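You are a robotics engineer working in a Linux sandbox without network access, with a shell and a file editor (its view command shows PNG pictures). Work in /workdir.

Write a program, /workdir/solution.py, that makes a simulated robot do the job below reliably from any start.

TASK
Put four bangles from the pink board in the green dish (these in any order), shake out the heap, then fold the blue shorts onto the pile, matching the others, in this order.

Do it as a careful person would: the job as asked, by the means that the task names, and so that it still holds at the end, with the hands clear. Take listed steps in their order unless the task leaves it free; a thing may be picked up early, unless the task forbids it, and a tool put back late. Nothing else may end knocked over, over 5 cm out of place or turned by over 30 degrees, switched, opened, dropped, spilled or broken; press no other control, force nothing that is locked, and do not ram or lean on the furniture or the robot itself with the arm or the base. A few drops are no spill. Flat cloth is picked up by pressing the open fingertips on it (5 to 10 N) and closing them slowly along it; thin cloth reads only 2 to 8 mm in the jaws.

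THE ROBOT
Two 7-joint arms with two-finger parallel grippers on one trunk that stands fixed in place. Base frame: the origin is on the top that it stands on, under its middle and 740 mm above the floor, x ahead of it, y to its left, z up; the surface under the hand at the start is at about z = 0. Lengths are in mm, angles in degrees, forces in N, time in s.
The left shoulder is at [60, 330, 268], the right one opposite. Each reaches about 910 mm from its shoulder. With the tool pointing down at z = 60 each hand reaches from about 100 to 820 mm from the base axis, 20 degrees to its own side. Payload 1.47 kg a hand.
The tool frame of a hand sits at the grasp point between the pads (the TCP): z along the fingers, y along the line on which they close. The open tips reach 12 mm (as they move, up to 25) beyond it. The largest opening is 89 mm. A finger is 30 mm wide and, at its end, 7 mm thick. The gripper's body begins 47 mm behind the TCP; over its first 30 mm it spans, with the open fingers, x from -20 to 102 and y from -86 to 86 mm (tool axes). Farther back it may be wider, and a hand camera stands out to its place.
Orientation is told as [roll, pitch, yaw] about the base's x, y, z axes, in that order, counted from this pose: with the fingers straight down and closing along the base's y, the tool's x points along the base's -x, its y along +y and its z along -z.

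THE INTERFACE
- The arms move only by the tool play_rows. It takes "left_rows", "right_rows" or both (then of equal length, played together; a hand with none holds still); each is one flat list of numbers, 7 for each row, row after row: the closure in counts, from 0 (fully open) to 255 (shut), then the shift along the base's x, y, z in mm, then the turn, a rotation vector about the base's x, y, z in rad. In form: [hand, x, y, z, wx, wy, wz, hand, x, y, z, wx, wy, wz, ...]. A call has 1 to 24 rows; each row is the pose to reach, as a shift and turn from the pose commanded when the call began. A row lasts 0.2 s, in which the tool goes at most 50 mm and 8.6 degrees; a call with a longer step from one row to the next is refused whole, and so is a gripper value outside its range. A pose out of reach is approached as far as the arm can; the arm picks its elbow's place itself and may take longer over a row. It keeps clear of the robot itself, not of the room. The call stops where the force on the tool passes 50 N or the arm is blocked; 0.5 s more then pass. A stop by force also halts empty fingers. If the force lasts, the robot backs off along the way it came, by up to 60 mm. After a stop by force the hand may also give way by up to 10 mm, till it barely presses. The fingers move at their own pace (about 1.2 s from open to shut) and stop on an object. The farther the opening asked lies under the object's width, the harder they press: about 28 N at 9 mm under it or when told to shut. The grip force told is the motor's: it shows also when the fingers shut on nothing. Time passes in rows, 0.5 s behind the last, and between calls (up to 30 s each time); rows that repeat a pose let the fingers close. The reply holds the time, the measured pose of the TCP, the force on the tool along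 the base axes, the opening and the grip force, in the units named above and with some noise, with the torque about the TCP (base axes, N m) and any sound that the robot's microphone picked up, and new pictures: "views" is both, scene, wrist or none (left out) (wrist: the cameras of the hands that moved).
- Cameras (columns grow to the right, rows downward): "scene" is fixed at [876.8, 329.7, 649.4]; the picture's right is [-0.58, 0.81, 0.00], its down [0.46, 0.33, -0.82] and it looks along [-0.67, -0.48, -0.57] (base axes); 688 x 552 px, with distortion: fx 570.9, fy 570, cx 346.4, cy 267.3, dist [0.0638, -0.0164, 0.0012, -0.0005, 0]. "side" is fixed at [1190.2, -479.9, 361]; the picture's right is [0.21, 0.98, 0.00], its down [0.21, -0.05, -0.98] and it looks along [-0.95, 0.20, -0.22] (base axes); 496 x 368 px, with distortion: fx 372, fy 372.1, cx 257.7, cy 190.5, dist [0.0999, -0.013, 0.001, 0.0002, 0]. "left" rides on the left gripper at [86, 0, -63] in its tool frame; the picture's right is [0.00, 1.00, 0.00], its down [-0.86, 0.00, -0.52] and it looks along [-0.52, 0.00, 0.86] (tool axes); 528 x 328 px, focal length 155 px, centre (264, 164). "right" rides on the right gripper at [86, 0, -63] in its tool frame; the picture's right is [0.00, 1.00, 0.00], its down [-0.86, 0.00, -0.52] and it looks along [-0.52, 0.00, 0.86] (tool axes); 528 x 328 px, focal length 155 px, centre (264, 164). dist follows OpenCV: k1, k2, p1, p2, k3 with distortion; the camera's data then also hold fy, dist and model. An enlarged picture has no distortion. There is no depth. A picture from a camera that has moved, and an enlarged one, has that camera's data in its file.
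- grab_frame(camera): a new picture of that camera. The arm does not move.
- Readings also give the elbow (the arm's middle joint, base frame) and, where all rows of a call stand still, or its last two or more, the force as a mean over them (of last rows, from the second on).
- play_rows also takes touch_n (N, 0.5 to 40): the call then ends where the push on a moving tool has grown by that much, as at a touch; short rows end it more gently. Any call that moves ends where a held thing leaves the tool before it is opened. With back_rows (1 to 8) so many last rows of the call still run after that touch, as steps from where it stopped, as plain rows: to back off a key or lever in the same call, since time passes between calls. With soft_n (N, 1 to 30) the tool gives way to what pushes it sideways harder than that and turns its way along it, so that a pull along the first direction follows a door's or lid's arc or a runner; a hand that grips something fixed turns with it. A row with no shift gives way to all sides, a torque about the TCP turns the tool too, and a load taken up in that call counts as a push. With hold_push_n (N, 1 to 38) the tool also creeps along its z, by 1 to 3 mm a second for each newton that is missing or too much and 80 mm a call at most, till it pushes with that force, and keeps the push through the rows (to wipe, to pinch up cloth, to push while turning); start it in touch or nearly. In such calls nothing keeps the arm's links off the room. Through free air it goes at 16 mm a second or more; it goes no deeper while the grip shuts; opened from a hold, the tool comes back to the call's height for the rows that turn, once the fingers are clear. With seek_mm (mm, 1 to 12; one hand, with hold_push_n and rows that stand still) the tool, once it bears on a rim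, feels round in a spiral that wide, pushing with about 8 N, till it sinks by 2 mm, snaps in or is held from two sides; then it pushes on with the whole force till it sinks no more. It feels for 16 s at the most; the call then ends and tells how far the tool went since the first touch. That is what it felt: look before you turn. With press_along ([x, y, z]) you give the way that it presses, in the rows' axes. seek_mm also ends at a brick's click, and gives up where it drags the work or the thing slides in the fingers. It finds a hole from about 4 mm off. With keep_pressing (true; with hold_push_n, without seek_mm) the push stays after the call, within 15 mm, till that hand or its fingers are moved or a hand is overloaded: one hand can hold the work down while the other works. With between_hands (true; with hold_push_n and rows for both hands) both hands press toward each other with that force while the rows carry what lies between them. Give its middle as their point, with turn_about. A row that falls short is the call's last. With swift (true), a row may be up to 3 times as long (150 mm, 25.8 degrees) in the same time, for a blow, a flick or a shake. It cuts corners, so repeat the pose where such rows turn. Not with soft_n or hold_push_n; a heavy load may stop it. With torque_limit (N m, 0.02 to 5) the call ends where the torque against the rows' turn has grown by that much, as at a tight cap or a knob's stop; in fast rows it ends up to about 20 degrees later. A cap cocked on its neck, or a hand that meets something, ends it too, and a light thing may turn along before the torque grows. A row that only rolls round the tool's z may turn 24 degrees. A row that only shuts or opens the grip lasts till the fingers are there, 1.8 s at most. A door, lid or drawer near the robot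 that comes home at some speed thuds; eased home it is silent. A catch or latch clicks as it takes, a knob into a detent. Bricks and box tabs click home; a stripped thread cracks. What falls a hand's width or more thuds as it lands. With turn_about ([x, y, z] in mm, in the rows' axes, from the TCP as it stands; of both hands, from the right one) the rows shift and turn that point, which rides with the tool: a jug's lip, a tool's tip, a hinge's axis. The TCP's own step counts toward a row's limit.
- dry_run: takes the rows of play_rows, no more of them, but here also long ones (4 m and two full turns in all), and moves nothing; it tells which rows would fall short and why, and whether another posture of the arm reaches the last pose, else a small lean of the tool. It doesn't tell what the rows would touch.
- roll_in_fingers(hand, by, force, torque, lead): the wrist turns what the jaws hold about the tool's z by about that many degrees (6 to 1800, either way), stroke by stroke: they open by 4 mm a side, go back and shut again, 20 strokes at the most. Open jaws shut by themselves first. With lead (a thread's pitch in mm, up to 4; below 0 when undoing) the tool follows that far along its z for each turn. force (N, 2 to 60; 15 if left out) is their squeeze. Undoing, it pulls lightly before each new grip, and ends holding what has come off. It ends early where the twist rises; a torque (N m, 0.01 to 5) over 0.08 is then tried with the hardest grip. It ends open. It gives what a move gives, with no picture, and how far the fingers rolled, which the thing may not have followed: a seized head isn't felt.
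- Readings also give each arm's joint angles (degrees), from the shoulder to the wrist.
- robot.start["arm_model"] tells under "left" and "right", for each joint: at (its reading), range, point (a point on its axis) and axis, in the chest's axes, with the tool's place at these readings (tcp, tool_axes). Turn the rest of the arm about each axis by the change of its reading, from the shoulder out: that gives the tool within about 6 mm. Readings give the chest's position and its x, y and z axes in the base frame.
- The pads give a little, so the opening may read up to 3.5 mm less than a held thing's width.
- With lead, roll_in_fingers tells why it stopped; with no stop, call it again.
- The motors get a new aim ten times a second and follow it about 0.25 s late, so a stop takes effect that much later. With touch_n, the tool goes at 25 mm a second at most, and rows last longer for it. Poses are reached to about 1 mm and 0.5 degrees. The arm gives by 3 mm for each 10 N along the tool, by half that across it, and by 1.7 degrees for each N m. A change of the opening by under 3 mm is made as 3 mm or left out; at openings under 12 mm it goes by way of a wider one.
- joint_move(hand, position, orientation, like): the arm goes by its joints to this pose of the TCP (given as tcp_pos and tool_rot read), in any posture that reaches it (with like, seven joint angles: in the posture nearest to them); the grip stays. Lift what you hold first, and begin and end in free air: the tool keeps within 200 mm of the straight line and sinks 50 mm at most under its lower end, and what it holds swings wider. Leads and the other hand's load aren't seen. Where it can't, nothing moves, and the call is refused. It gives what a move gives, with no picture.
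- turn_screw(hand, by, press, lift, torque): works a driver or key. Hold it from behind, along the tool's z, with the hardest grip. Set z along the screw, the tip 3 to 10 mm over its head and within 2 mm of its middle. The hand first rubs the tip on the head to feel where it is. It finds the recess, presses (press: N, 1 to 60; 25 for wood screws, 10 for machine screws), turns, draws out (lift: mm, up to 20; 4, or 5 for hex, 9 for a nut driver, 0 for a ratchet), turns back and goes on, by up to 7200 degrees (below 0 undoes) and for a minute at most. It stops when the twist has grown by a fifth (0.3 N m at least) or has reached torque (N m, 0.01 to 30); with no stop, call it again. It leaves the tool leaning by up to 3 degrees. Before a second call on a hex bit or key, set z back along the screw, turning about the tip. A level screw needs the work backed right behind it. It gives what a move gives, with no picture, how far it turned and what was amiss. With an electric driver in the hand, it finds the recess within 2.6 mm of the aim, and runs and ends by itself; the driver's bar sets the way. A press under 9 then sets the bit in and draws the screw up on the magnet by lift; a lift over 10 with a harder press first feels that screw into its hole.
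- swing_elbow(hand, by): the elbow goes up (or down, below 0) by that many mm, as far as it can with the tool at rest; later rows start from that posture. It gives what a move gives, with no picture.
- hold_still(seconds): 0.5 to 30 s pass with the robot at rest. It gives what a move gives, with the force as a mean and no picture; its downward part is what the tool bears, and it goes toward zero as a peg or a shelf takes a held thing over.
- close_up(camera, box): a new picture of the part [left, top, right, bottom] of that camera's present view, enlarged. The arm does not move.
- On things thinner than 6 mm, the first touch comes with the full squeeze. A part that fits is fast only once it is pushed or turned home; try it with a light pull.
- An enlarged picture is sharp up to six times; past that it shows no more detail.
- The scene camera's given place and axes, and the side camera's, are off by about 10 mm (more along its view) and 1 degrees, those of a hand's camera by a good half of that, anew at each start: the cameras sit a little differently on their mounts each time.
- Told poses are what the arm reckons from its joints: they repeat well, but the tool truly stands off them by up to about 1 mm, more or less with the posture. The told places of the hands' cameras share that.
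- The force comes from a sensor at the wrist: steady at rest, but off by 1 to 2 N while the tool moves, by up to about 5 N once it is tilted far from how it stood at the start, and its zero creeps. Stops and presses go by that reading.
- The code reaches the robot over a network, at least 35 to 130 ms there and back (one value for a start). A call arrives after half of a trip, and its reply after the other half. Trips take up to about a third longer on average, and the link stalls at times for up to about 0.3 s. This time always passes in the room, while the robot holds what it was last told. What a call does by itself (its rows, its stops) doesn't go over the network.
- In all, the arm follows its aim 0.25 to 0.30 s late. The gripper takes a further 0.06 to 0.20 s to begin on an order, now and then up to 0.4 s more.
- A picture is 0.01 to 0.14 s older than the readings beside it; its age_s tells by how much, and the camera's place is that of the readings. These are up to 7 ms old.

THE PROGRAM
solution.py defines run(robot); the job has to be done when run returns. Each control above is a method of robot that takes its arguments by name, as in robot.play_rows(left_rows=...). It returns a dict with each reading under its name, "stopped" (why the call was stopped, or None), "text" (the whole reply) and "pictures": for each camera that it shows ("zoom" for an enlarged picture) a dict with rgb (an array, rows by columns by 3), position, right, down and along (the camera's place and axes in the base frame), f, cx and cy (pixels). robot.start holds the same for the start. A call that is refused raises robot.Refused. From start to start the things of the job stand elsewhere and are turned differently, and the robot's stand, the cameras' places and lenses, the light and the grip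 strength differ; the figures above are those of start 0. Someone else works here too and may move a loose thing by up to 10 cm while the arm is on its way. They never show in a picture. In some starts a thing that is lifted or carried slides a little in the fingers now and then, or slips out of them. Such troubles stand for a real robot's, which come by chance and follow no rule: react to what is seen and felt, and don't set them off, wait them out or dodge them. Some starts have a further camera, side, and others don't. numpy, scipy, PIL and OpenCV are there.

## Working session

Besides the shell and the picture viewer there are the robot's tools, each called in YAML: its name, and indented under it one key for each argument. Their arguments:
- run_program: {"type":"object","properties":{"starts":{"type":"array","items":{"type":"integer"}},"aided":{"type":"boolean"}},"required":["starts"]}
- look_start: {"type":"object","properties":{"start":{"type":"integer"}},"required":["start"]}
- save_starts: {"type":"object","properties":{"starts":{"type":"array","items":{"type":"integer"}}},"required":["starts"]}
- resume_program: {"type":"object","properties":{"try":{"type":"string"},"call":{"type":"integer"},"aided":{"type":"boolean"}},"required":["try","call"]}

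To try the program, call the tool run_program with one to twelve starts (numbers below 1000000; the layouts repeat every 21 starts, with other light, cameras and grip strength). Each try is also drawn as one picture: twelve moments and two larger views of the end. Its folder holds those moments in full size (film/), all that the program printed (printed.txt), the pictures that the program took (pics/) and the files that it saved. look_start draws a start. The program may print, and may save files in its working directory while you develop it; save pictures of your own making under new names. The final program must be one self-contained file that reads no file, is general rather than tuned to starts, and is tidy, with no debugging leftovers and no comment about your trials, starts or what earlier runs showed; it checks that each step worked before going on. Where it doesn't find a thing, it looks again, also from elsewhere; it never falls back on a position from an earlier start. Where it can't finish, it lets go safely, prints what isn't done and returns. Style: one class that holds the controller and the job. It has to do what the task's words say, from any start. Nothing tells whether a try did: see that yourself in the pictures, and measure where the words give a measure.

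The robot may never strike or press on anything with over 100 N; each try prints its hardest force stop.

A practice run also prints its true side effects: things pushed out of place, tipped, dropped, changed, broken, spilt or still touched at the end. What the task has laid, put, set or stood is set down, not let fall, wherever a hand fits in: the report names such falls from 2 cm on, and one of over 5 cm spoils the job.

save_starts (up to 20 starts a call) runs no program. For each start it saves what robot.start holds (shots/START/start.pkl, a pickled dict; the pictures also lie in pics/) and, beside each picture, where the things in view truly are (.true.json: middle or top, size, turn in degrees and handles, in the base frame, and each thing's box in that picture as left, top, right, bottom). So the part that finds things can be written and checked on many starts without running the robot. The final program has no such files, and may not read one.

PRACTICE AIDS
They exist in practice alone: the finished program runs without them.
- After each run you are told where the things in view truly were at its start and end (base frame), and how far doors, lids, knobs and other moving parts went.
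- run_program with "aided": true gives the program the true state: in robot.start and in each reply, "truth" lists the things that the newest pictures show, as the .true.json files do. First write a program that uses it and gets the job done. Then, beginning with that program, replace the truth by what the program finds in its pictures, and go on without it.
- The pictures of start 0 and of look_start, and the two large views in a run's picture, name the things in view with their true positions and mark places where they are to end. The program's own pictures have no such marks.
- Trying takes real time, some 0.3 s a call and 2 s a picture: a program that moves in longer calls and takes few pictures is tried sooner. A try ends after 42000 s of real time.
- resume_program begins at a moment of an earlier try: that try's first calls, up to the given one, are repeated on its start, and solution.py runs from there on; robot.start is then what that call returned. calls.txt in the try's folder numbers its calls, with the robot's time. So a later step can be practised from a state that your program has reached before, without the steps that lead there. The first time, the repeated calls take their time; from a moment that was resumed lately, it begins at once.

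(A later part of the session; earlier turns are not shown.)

View /workdir/tmp/a.png

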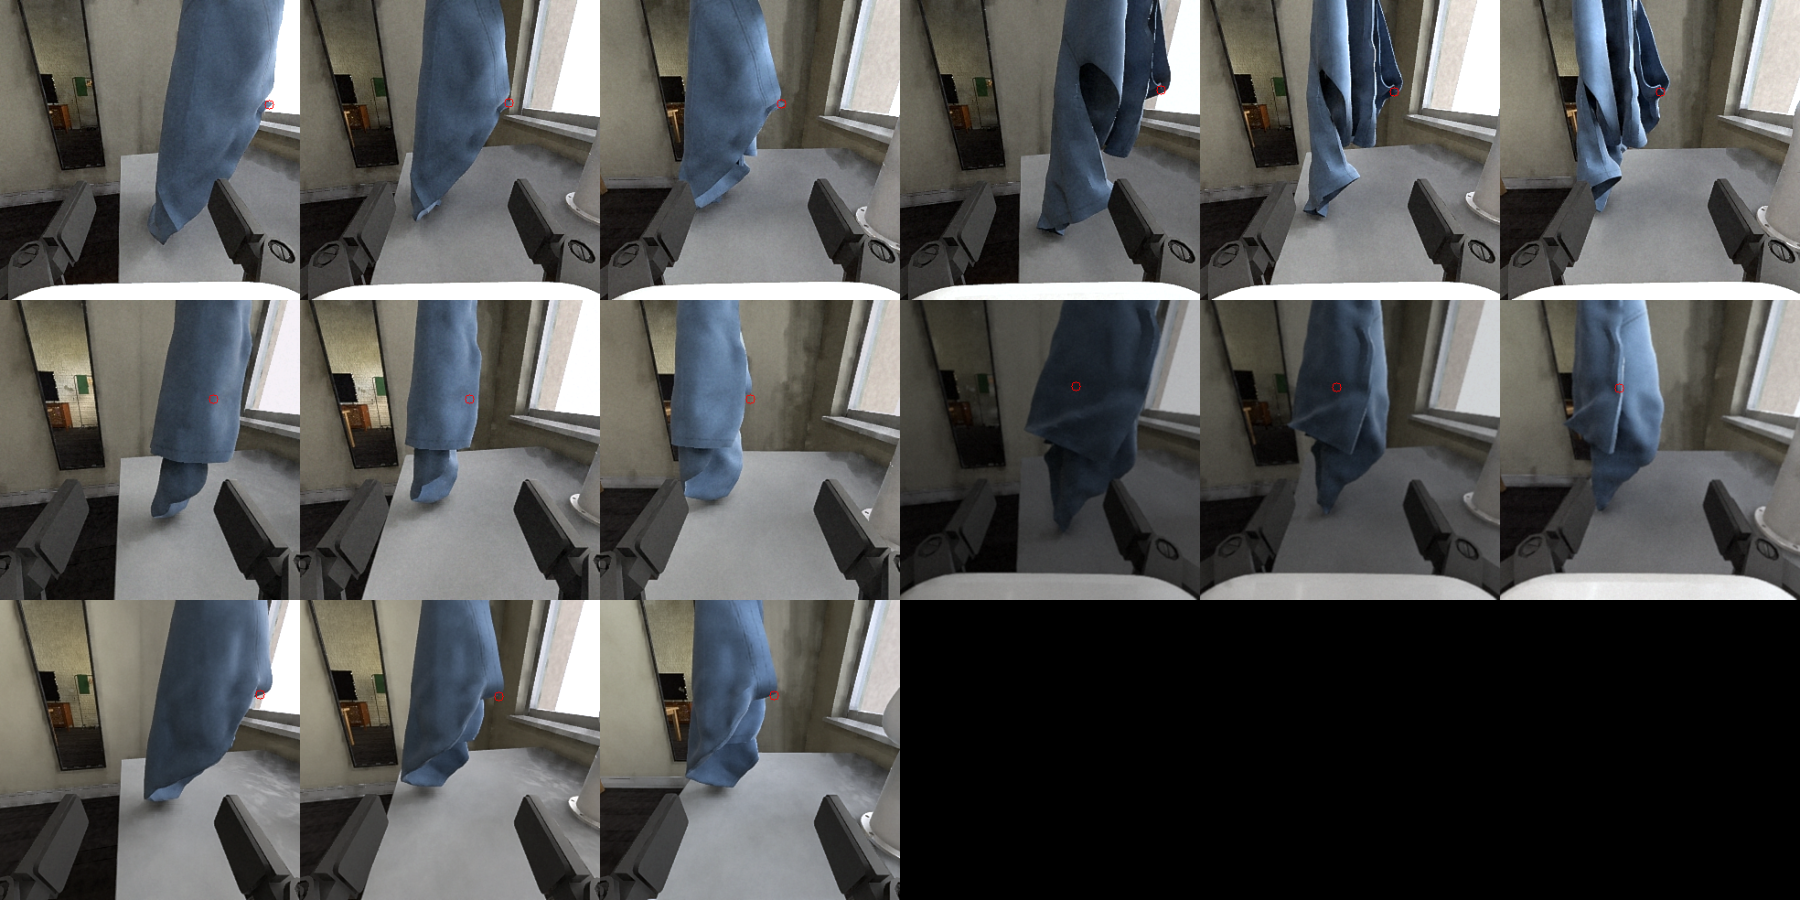

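```bash
cd /workdir; ls; wc -l solution.py src/job.py src/job_069.py src/job_071.py; cmp solution.py src/job_069.py && echo same069; cmp src/job.py src/job_071.py && echo same071
```

```text
pics
runs
shots
solution.py
src
start0
tmp
tools
  1209 solution.py
  1235 src/job.py
  1209 src/job_069.py
  1235 src/job_071.py
  4888 total
same069
same071
```

```bash
cd /workdir; sed -n 1,520p src/job.py
```

```text
"""Put the bangles in the dish, shake out the shorts and fold them onto the pile.

Lengths are in mm and angles in degrees, in the robot's base frame.
"""
from functools import partial
from itertools import combinations

import cv2
import numpy as np
from scipy.ndimage import minimum_filter1d
from scipy.optimize import least_squares
from scipy.spatial.transform import Rotation

HANDS = ("left", "right")
SIDE = {"left": -1, "right": 1}
SHOULDER = {"left": np.array([60.0, 330.0]), "right": np.array([60.0, -330.0])}
DOWN = np.diag([-1.0, 1.0, -1.0])
UP = np.array([0.0, 0.0, 1.0])
OPEN = 89.0
TABLE_FRONT = 600.0
HANGER = np.array([420.0, -420.0, 630.0])

BANGLES = 4
RING_RADIUS = 26.5
RING_HEIGHT = 14.0
DISH_SIDE = 145.0
DISH_RIM = 30.0
DISH_CELL = 46.0
PILE_TOP = 43.0
PILE_LENGTH = 280.0
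PILE_WIDTH = 319.0
WAIST = 375.0
WAISTBAND = 37.0
RISE = 285.0
BITE = 40.0
ATTEMPTS = 14
PATIENCE = 1500.0


def unit(angle):
    return np.array([np.cos(np.radians(angle)), np.sin(np.radians(angle)), 0.0])


def heading(vector):
    return float(np.degrees(np.arctan2(vector[1], vector[0])))


def wrap(angle, middle=0.0, period=360.0):
    return (angle - middle + period / 2) % period + middle - period / 2


def at(point, z):
    return np.array([point[0], point[1], z], float)


def apart(a, b):
    return float(np.hypot(a[0] - b[0], a[1] - b[1]))


def tool(spin, lean=0.0, toward=0.0):
    """A hand pointing down, turned by spin, its fingers then leant toward a heading."""
    tilt = Rotation.from_rotvec(unit(toward - 90) * np.radians(lean))
    return (tilt * Rotation.from_euler("z", spin, degrees=True)).as_matrix() @ DOWN


class Job:
    def __init__(self, robot):
        self.robot = robot
        self.now = robot.start
        self.troubles = (RuntimeError, robot.Refused)
        self.opening = {hand: OPEN for hand in HANDS}
        self.mount = {hand: np.zeros(6) for hand in HANDS}
        self.white = {}
        self.dish = None
        self.stored = []
        self.pile = None
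        self.tried = []
        self.laid_end = None

    # Readings

    def position(self, hand):
        return np.array(self.now[hand + "_tcp_pos"], float)

    def rotation(self, hand):
        turn = Rotation.from_euler("xyz", self.now[hand + "_tool_rot"], degrees=True)
        return turn.as_matrix() @ DOWN

    def spin(self, hand):
        """A hand's turn about the vertical, counted the way round that its wrist is wound."""
        bearing = heading(self.position(hand)[:2] - SHOULDER[hand])
        wound = SIDE[hand] * self.now[hand + "_joint angles"][6]
        return wrap(heading(self.rotation(hand)[:, 1]) - 90, bearing + 180 - wound / 2)

    def force(self, hand):
        return np.array(self.now[hand + "_force"], float)

    def gap(self, hand):
        return self.now[hand + "_finger_gap"]

    def holds(self, hand):
        return self.opening[hand] == 0 and self.gap(hand) > 0.8

    def require_hold(self, *hands):
        for hand in hands:
            if not self.holds(hand):
                raise RuntimeError(f"the {hand} hand holds nothing")

    # Motion

    @staticmethod
    def counts(opening):
        return float(np.clip(255 * (1 - opening / OPEN), 0, 255))

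    @staticmethod
    def between(start, goal, step, turn):
        """Poses from start to goal, for the same hands, no more than step and turn apart."""
        spans = {hand: (goal[hand][0] - p, Rotation.from_matrix(goal[hand][1] @ r.T).as_rotvec())
                 for hand, (p, r) in start.items()}
        count = max(max(np.linalg.norm(shift) / step, np.degrees(np.linalg.norm(w)) / turn)
                    for shift, w in spans.values())
        count = max(1, int(np.ceil(count)))
        return [{hand: (start[hand][0] + shift * k / count,
                        Rotation.from_rotvec(w * k / count).as_matrix() @ start[hand][1])
                 for hand, (shift, w) in spans.items()} for k in range(1, count + 1)]

    def poses(self, hands):
        return {hand: (self.position(hand), self.rotation(hand)) for hand in hands}

    def play(self, poses, **options):
        rows = {}
        for hand, (p0, r0) in self.poses(poses[0]).items():
            rows[hand + "_rows"] = [
                float(value) for pose in poses
                for value in (self.counts(self.opening[hand]), *(pose[hand][0] - p0),
                              *Rotation.from_matrix(pose[hand][1] @ r0.T).as_rotvec())]
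        self.now = self.robot.play_rows(views="none", **rows, **options)
        return self.now["stopped"]

    def follow(self, waypoints, step=48.0, rest=0, **options):
        """Go through waypoints, each a dict of hand: (position, rotation or None).

        With touch_n, tell whether something was touched; any other stop is an error.
        """
        last = self.poses(waypoints[0])
        path = []
        for waypoint in waypoints:
            goal = {hand: (np.array(p, float), last[hand][1] if r is None else r)
                    for hand, (p, r) in waypoint.items()}
            path += self.between(last, goal, step, 8.3)
            last = goal
        path += [last] * rest
        while path:
            bridge = self.between(self.poses(last), path[0], 49.5, 8.5)[:-1][:12]
            count = 24 - len(bridge)
            if len(bridge) == 12:
                raise RuntimeError("a pose is out of reach")
            stopped = self.play(bridge + path[:count], **options)
            if stopped and "touch_n" in options and "changed by" in stopped:
                return True
            if stopped:
                raise RuntimeError(stopped)
            path = path[count:]
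        return False

    def move(self, hand, position, rotation=None, **options):
        return self.follow([{hand: (position, rotation)}], **options)

    def shift(self, hand, by, **options):
        return self.move(hand, self.position(hand) + by, **options)

    def travel(self, hand, position, spin, lean=0.0, toward=0.0, rest=1):
        """Go through free air to a pose, ending with the elbow up and the wrist unflipped."""
        rotation = tool(spin, lean, toward)
        joints = self.now[hand + "_joint angles"]
        if abs(joints[2]) > 20 or abs(joints[4]) > 80 or joints[5] < 10 or joints[1] < -30:
            self.by_joints(hand, position, spin, rotation)
        self.follow(self.turning_way(hand, position, spin, lean, toward), rest=rest)
        if abs(self.now[hand + "_joint angles"][2]) > 40:
            self.by_joints(hand, position, spin, rotation)

    def by_joints(self, hand, position, spin, rotation):
        bearing = heading(np.array(position[:2]) - SHOULDER[hand])
        like = [SIDE[hand] * bearing, 0, 0, 110, 0, 70, SIDE[hand] * wrap(bearing + 180 - spin)]
        angles = Rotation.from_matrix(rotation @ DOWN).as_euler("xyz", degrees=True)
        try:
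            self.now = self.robot.joint_move(hand=hand, position=[float(v) for v in position],
                                             orientation=angles.tolist(), like=like)
        except self.robot.Refused as refusal:
            print("going straight, as the joint move was refused:", refusal)

    def turning_way(self, hand, position, spin, lean=0.0, toward=0.0):
        """Waypoints to a pose which turn the hand the way round that its wrist allows."""
        way = [{hand: (position, tool(spin, lean, toward))}]
        if abs(spin - self.spin(hand)) > 150:
            halfway = tool((spin + self.spin(hand)) / 2, lean, toward)
            way.insert(0, {hand: ((self.position(hand) + position) / 2, halfway)})
        return way

    def jaws(self, hands, opening, **options):
        self.opening.update({hand: opening for hand in hands})
        self.play([self.poses(hands)], **options)

    def shut(self, hands, **options):
        """Close the jaws on cloth, and afresh where they stall before the grip is firm."""
        slack = list(hands)
        for attempt in range(7):
            if attempt:
                self.jaws(slack, max(self.gap(hand) for hand in slack) + 7)
            for opening in (4.0, 0.0):
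                self.jaws(slack, opening, **options)
            slack = [hand for hand in slack if self.now[hand + "_grasp_force"] < 14]
            if not slack:
                return

    def feel_down(self, hand, point, rotation=None):
        """Lower a hand until it feels the cloth; a touch right at the outset may be a jolt."""
        for _ in range(2):
            height = self.position(hand)[2]
            if not self.move(hand, at(point, 4), rotation, step=10, touch_n=4):
                raise RuntimeError(f"the {hand} hand felt no cloth")
            if self.position(hand)[2] < height - 14:
                return

    def touch(self, hand, point, rotation=None):
        self.move(hand, at(point, 58 + self.ground(point)), rotation, step=40, rest=1)
        self.feel_down(hand, point)

    def pinch(self, targets, opening, height=0.0, least=2.2, inward=0.0):
        """Press the open fingertips on cloth and gather it; targets is hand: (point, rotation).

        A hand that catches less than least tries again, shifted by inward.
        """
        for _ in range(3):
            self.opening.update({hand: opening for hand in targets})
            self.follow([{hand: (at(p, height + self.ground(p) + z), r) for hand, (p, r) in targets.items()}
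                         for z in (100, 58)], step=40, rest=1)
            for hand, (point, rotation) in targets.items():
                if apart(self.position(hand), point) > 12:
                    raise RuntimeError(f"the {hand} hand does not reach the cloth")
                self.feel_down(hand, point, rotation)
            self.shut(list(targets), hold_push_n=7, press_along=[0, 0, -1])
            targets = {hand: (p + inward, r) for hand, (p, r) in targets.items() if self.gap(hand) < least}
            if not targets:
                return
            self.jaws(list(targets), 20.0)
        raise RuntimeError("the fingers catch too little cloth")

    def slide(self, point, spin, goal, turned=0.0):
        """Press the right hand's open fingers on the shorts and slide them over the table."""
        self.opening["right"] = 80.0
        self.travel("right", at(point, 120), spin, rest=0)
        self.touch("right", point)
        self.move("right", at(goal, self.position("right")[2]), tool(spin + turned), step=15,
                  hold_push_n=6, press_along=[0, 0, -1])
        self.jaws(["right"], OPEN)
        self.shift("right", 100 * UP)

    # Pictures

    def view(self, hand, around=None, size=None):
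        """A picture of a hand's camera, enlarged to size mm around a point if one is given."""
        whole = self.balanced(self.robot.grab_frame(camera=hand)["pictures"][hand], hand)
        if around is None:
            return whole
        half = whole["focal"] * size / 2 / np.linalg.norm(around - whole["origin"])
        limit = np.array(whole["rgb"].shape[1::-1])
        middle = np.clip(self.pixels(whole, around), 20, limit - 20)
        box = [*np.maximum(middle - half, 0), *np.minimum(middle + half, limit)]
        reply = self.robot.close_up(camera=hand, box=[int(v) for v in box])
        return self.balanced(reply["pictures"]["zoom"], hand)

    def balanced(self, picture, hand):
        """A picture with its camera's data, scaled so that the table is a grey of 1."""
        rgb = picture["rgb"].astype(np.float32)
        smooth = cv2.blur(rgb, (5, 5))[::4, ::4].reshape(-1, 3) + 1
        light = smooth.mean(axis=1)
        bright = light > 0.45 * np.percentile(light, 95)
        light, tints = light[bright], (smooth / light[:, None])[bright]
        white = self.white.setdefault(hand, np.median(tints, axis=0))
        grey = np.abs(tints - white).sum(axis=1) < 0.08
        if grey.mean() > 0.15:
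            white, light = np.median(tints[grey], axis=0), light[grey]
        return {"rgb": rgb / (white * np.median(light)).astype(np.float32), "hand": hand,
                "origin": np.array(picture["position"], float),
                "axes": np.array([picture[k] for k in ("right", "down", "along")], float).T,
                "focal": picture["f"], "centre": np.array([picture["cx"], picture["cy"]])}

    def camera(self, view):
        """The camera's place and axes, with what is known about its mount put right."""
        mount = self.mount[view["hand"]]
        turn = Rotation.from_rotvec(np.radians(mount[3:])).as_matrix()
        return view["origin"] + view["axes"] @ mount[:3], view["axes"] @ turn

    def pixels(self, view, points):
        origin, axes = self.camera(view)
        local = (np.asarray(points) - origin) @ axes
        return view["centre"] + view["focal"] * local[..., :2] / np.maximum(local[..., 2:], 1e-3)

    def rays(self, view, pixels):
        origin, axes = self.camera(view)
        local = (np.asarray(pixels, float) - view["centre"]) / view["focal"]
        rays = np.concatenate([local, np.ones_like(local[..., :1])], axis=-1) @ axes.T
        return origin, rays / np.linalg.norm(rays, axis=-1, keepdims=True)

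    def sample(self, view, points):
        pixels = self.pixels(view, points).astype(np.float32)
        return cv2.remap(view["rgb"], pixels, None, cv2.INTER_LINEAR)

    def plan(self, view, middle, reach, z):
        """The level plane at height z, a pixel to the mm, x along the rows; and its first point."""
        first = np.array(middle[:2], float) - reach
        x, y = np.meshgrid(*(np.arange(2 * reach) + c for c in first))
        return self.sample(view, np.stack([x, y, np.full_like(x, z)], axis=-1)), first

    @staticmethod
    def colours(image, blur=1.0):
        """Brightness, and the shares by which green exceeds blue and red."""
        red, green, blue = cv2.split(cv2.GaussianBlur(image, (0, 0), blur))
        total = red + green + blue + 0.15
        return total / 3, (green - blue) / total, (green - red) / total

    @classmethod
    def denim(cls, image):
        light, over_blue, over_red = cls.colours(image)
        return (light > 0.13) & (over_red - over_blue > 0.065) & (over_blue < -0.02)

    @staticmethod
    def border(mask, least):
        """The outline of a mask's largest patch in steps of a pixel; None if under least pixels."""
        found = cv2.findContours(mask.astype(np.uint8), cv2.RETR_EXTERNAL, cv2.CHAIN_APPROX_NONE)[0]
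        largest = max(found, key=cv2.contourArea, default=None)
        if largest is None or cv2.contourArea(largest) < least:
            return None
        points = largest[:, 0].astype(float)
        points = sum(np.roll(points, k, axis=0) for k in (-1, 0, 1)) / 3
        length = np.cumsum(np.linalg.norm(points - np.roll(points, 1, axis=0), axis=1))
        marks = np.arange(length[-1])
        return np.stack([np.interp(marks, length, p, period=length[-1]) for p in points.T], axis=1)

    @staticmethod
    def depth(point, outline):
        """How far a point lies inside an outline; below 0 outside."""
        return cv2.pointPolygonTest(outline[:, :2].astype(np.float32), (float(point[0]), float(point[1])), True)

    @staticmethod
    def corners(outline, span, widest):
        """The indices and angles of an outline's convex corners."""
        back, ahead = ((np.roll(outline, k, axis=0) - outline)[:, :2] @ [1, 1j] for k in (span, -span))
        angles = np.angle(ahead * back.conj(), deg=True) % 360
        sharpest = angles == minimum_filter1d(angles, 2 * span + 1, mode="wrap")
        indices = np.flatnonzero(sharpest & (angles < widest))
        return indices, angles[indices]

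    def overlook(self, point, height, spin=180.0, size=None):
        """Look down on a point with the right hand's camera, clear of its fingers."""
        outward = at(point, 0) - 68 * unit(spin - 180) - at(SHOULDER["right"], 0)
        place = at(SHOULDER["right"], height) + outward * max(1, 260 / np.linalg.norm(outward))
        self.opening["right"] = OPEN
        self.travel("right", place, spin, 14, spin - 180)
        return self.view("right", None if size is None else at(point, 0), size)

    # The things on the board

    def find_rings(self, view, middle, reach):
        """The middles of the golden rings; what belongs to one ring does not count toward another."""
        image, first = self.plan(view, middle, reach, RING_HEIGHT)
        light, over_blue, over_red = self.colours(image)
        gold = np.clip((over_blue - 0.045) / 0.04, 0, 1) * (light > 0.2) * (over_red < 0.01)
        gold = gold.astype(np.float32)
        off = np.abs(np.hypot(*np.mgrid[-40:41, -40:41]) - RING_RADIUS)
        line, band = (kernel / kernel.sum() for kernel in (1.0 * (off < 0.6), np.exp(-off ** 2 / 50)))
        hollow = cv2.blur(gold, (11, 11)) < 0.5
        rings = []
        while True:
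            wide = cv2.dilate(gold, cv2.getStructuringElement(cv2.MORPH_ELLIPSE, (9, 9)))
            match, closed = (cv2.filter2D(source, -1, kernel, borderType=cv2.BORDER_CONSTANT)
                             for source, kernel in ((gold, band), (wide, line)))
            match *= hollow & (closed > 0.7)
            if match.max() < 0.15:
                return [ring for ring in rings if ring[0] < TABLE_FRONT]
            place = cv2.minMaxLoc(match)[3]
            rings.append(at(first + place, RING_HEIGHT))
            cv2.circle(gold, place, int(RING_RADIUS), 0, 11)
            hollow[max(place[1] - 14, 0):place[1] + 15, max(place[0] - 14, 0):place[0] + 15] = False

    def find_dish(self, view, middle, reach):
        """The middle of the dish's rim and the heading of a side."""
        image, first = self.plan(view, middle, reach, DISH_RIM)
        light, over_blue, over_red = self.colours(image)
        green = ((over_red > 0.035) & (over_blue > -0.005) & (light > 0.16)).astype(np.uint8)
        green = cv2.morphologyEx(green, cv2.MORPH_OPEN, np.ones((3, 3), np.uint8))
        count, labels = cv2.connectedComponents(cv2.dilate(green, np.ones((25, 25), np.uint8)))
        for label in range(1, count):
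            points = np.argwhere((labels == label) & (green > 0))[:, ::-1].astype(np.float32)
            centre, sides, angle = cv2.minAreaRect(points)
            if all(DISH_SIDE - 12 < side < DISH_SIDE + 25 for side in sides):
                return at(first + centre, DISH_RIM), wrap(angle, 0, 90)
        return None

    def find_pile(self, view, middle, reach):
        """The corner where the top garment's two folds meet, and the heading of its long edge."""
        image, first = self.plan(view, middle, reach, PILE_TOP - 5)
        light, over_blue, over_red = self.colours(image, 2.0)
        cream = (light > 0.6) & (over_blue > 0.014) & (over_red > -0.04) & (over_red < 0.01)
        cream = cv2.morphologyEx(cream.astype(np.uint8), cv2.MORPH_OPEN, np.ones((15, 15), np.uint8))
        outline = self.border(cream, 45000)
        if outline is None:
            return None
        outline = outline + first
        angle = wrap(cv2.minAreaRect(outline.astype(np.float32))[2], 0, 90)
        for _ in range(3):
            along, across = outline @ unit(angle)[:2], outline @ unit(angle + 90)[:2]
            front, side = np.percentile(along, 95), np.percentile(across, 5)
            on_front = (along > front - 14) & (across > side + 25) & (across < side + 210)
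            on_side = (across < side + 14) & (along < front - 25) & (along > front - 240)
            if min(on_front.sum(), on_side.sum()) < 90:
                return None
            slopes = (np.polyfit(along[on_side], across[on_side], 1)[0],
                      -np.polyfit(across[on_front], along[on_front], 1)[0])
            point = (np.median(along[on_front]) * unit(angle)
                     + np.median(across[on_side]) * unit(angle + 90))
            angle += np.degrees(np.mean(slopes))
        return at(point, PILE_TOP - 5), angle

    def calibrate(self, views):
        """Fit the right camera's mount so that several views agree on the things of the board."""
        marks, sightings = [], []
        for view in views:
            things = self.find_dish(view, (450, -80), 400), self.find_pile(view, (260, 0), 340)
            for point in self.find_rings(view, (450, -120), 340) + [t[0] for t in things if t]:
                known = [k for k, mark in enumerate(marks) if np.linalg.norm(mark - point) < 30]
                if not known:
                    marks.append(point)
                sightings.append((view, known[0] if known else len(marks) - 1, self.pixels(view, point)))
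        if not sightings:
            return
        marks = np.array(marks)

        def misfit(x):
            self.mount["right"], places = x[:6], x[6:].reshape(-1, 3)
            errors = [(self.pixels(view, places[k]) - pixel) / view["focal"] * 300
                      for view, k, pixel in sightings]
            return np.concatenate([*errors, x[:6] / [5, 5, 10, 0.7, 0.7, 0.7], (places - marks)[:, 2] / 3])

        start = np.concatenate([self.mount["right"], marks.ravel()])
        self.mount["right"] = least_squares(misfit, start, loss="soft_l1", f_scale=1.5, max_nfev=15).x[:6]

    # The shorts in the pictures

    def cloth_outline(self, view, middle, reach, z=8.0):
        """The outline of the shorts, which lie z above the table or the pile."""
        image, first = self.plan(view, middle, reach, z)
        outline = self.border(self.denim(image), 4000)
        if outline is None:
            return None
        outline = np.column_stack([outline + first, np.zeros(len(outline))])
        origin = self.camera(view)[0]
        raised = outline + (at(origin, 0) - outline) * PILE_TOP / (origin[2] - z)
        return np.where(self.ground(raised)[:, None] > 0, raised, outline)

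    def ground(self, points):
        """The height of the pile's top where points lie over it, and 0 elsewhere."""
        if self.pile is None:
            return np.zeros(np.shape(points)[:-1])
        corner, angle = self.pile
        along, across = ((np.asarray(points) - corner) @ unit(angle + a) for a in (180, 90))
        return PILE_TOP * ((along > -10) & (along < PILE_LENGTH + 10) & (across > -10) & (across < PILE_WIDTH))

    def band_likeness(self, view, tip, along, inward):
        """How much the cloth beside an edge looks like the waistband: smooth, with a single row of
        stitches near the edge and a double row farther in."""
        s, t = np.meshgrid(np.arange(10.0, 58.0), np.arange(2.0, 58.0))
        likeness = -2.0
        for slope in np.linspace(-0.3, 0.3, 9):
            offsets = s[..., None] * along + (t + slope * (s - 34))[..., None] * inward
            strip = self.sample(view, at(tip, 8 + self.ground(tip)) + offsets)
            if self.denim(strip)[8:44].mean() < 0.9:
                continue
            light = np.log(cv2.blur(strip.sum(axis=2), (5, 1)) + 0.05)
            single, double = self.dark_rows(light, 2, 4) / 0.008, self.dark_rows(light, 6, 7) / 0.018
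            stitching = max(min(single[row], double[row + 19:row + 25].max()) for row in range(8, 22))
            shading = np.ptp(np.percentile(cv2.medianBlur(light[6:46, :34], 5), [4, 96]))
            likeness = max(likeness, min(stitching, 1.5) - max(shading - 0.18, 0) / 0.3)
        return likeness

    @staticmethod
    def dark_rows(light, width, span):
        """How much darker each row, blurred to a width, is than the rows span above and below it."""
        light = cv2.blur(light, (1, width))
        darkness = np.minimum(np.roll(light, span, axis=0), np.roll(light, -span, axis=0)) - light
        return np.clip(darkness, -0.015, 0.04).mean(axis=1)

    def waist_corners(self, view, middle, reach):
        """Corners as (likeness to the waist's, tip, way of the waist, way of the side), best first."""
        outline = self.cloth_outline(view, middle, reach)
        if outline is None:
            return []
        found = []
        for index, angle in zip(*self.corners(outline, 18, 130)):
            for sign in (1, -1):
                around = np.roll(outline, -index, axis=0)
                waist, side = around[sign * np.arange(8, 66)], around[-sign * np.arange(8, 30)]
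                along = unit(heading(waist[-15:].mean(axis=0) - waist[:15].mean(axis=0)))
                inward = np.cross(UP, along)
                inward *= np.sign((side[-1] - around[0]) @ inward)
                tip = np.median(waist @ inward) * inward + np.median(side @ along) * along
                beside = np.array([[tip - 14 * along + 20 * inward, tip + 20 * along - 14 * inward]])
                if self.sample(view, beside).mean(axis=2).min() > 0.4:
                    flare = np.clip(self.depth(tip + 58 * inward, outline), -8, 8)
                    likeness = (self.band_likeness(view, tip, along, inward) + flare / 25
                                + np.exp(-np.ptp(waist @ inward) / 5) / 2 - abs(angle - 95) / 80)
                    found.append((likeness, tip, along, inward))
        return sorted(found, key=lambda corner: -corner[0])

    def hanging(self, view):
        """Where a picture shows the hanging shorts, lit or in shade, and not the pale sky behind them."""
        light, over_blue, over_red = self.colours(view["rgb"])
        blue = (light > 0.1) & (over_red - over_blue > np.interp(light, (0.9, 1.3), (0.06, 0.08)))
        blue &= over_blue < -0.015
```

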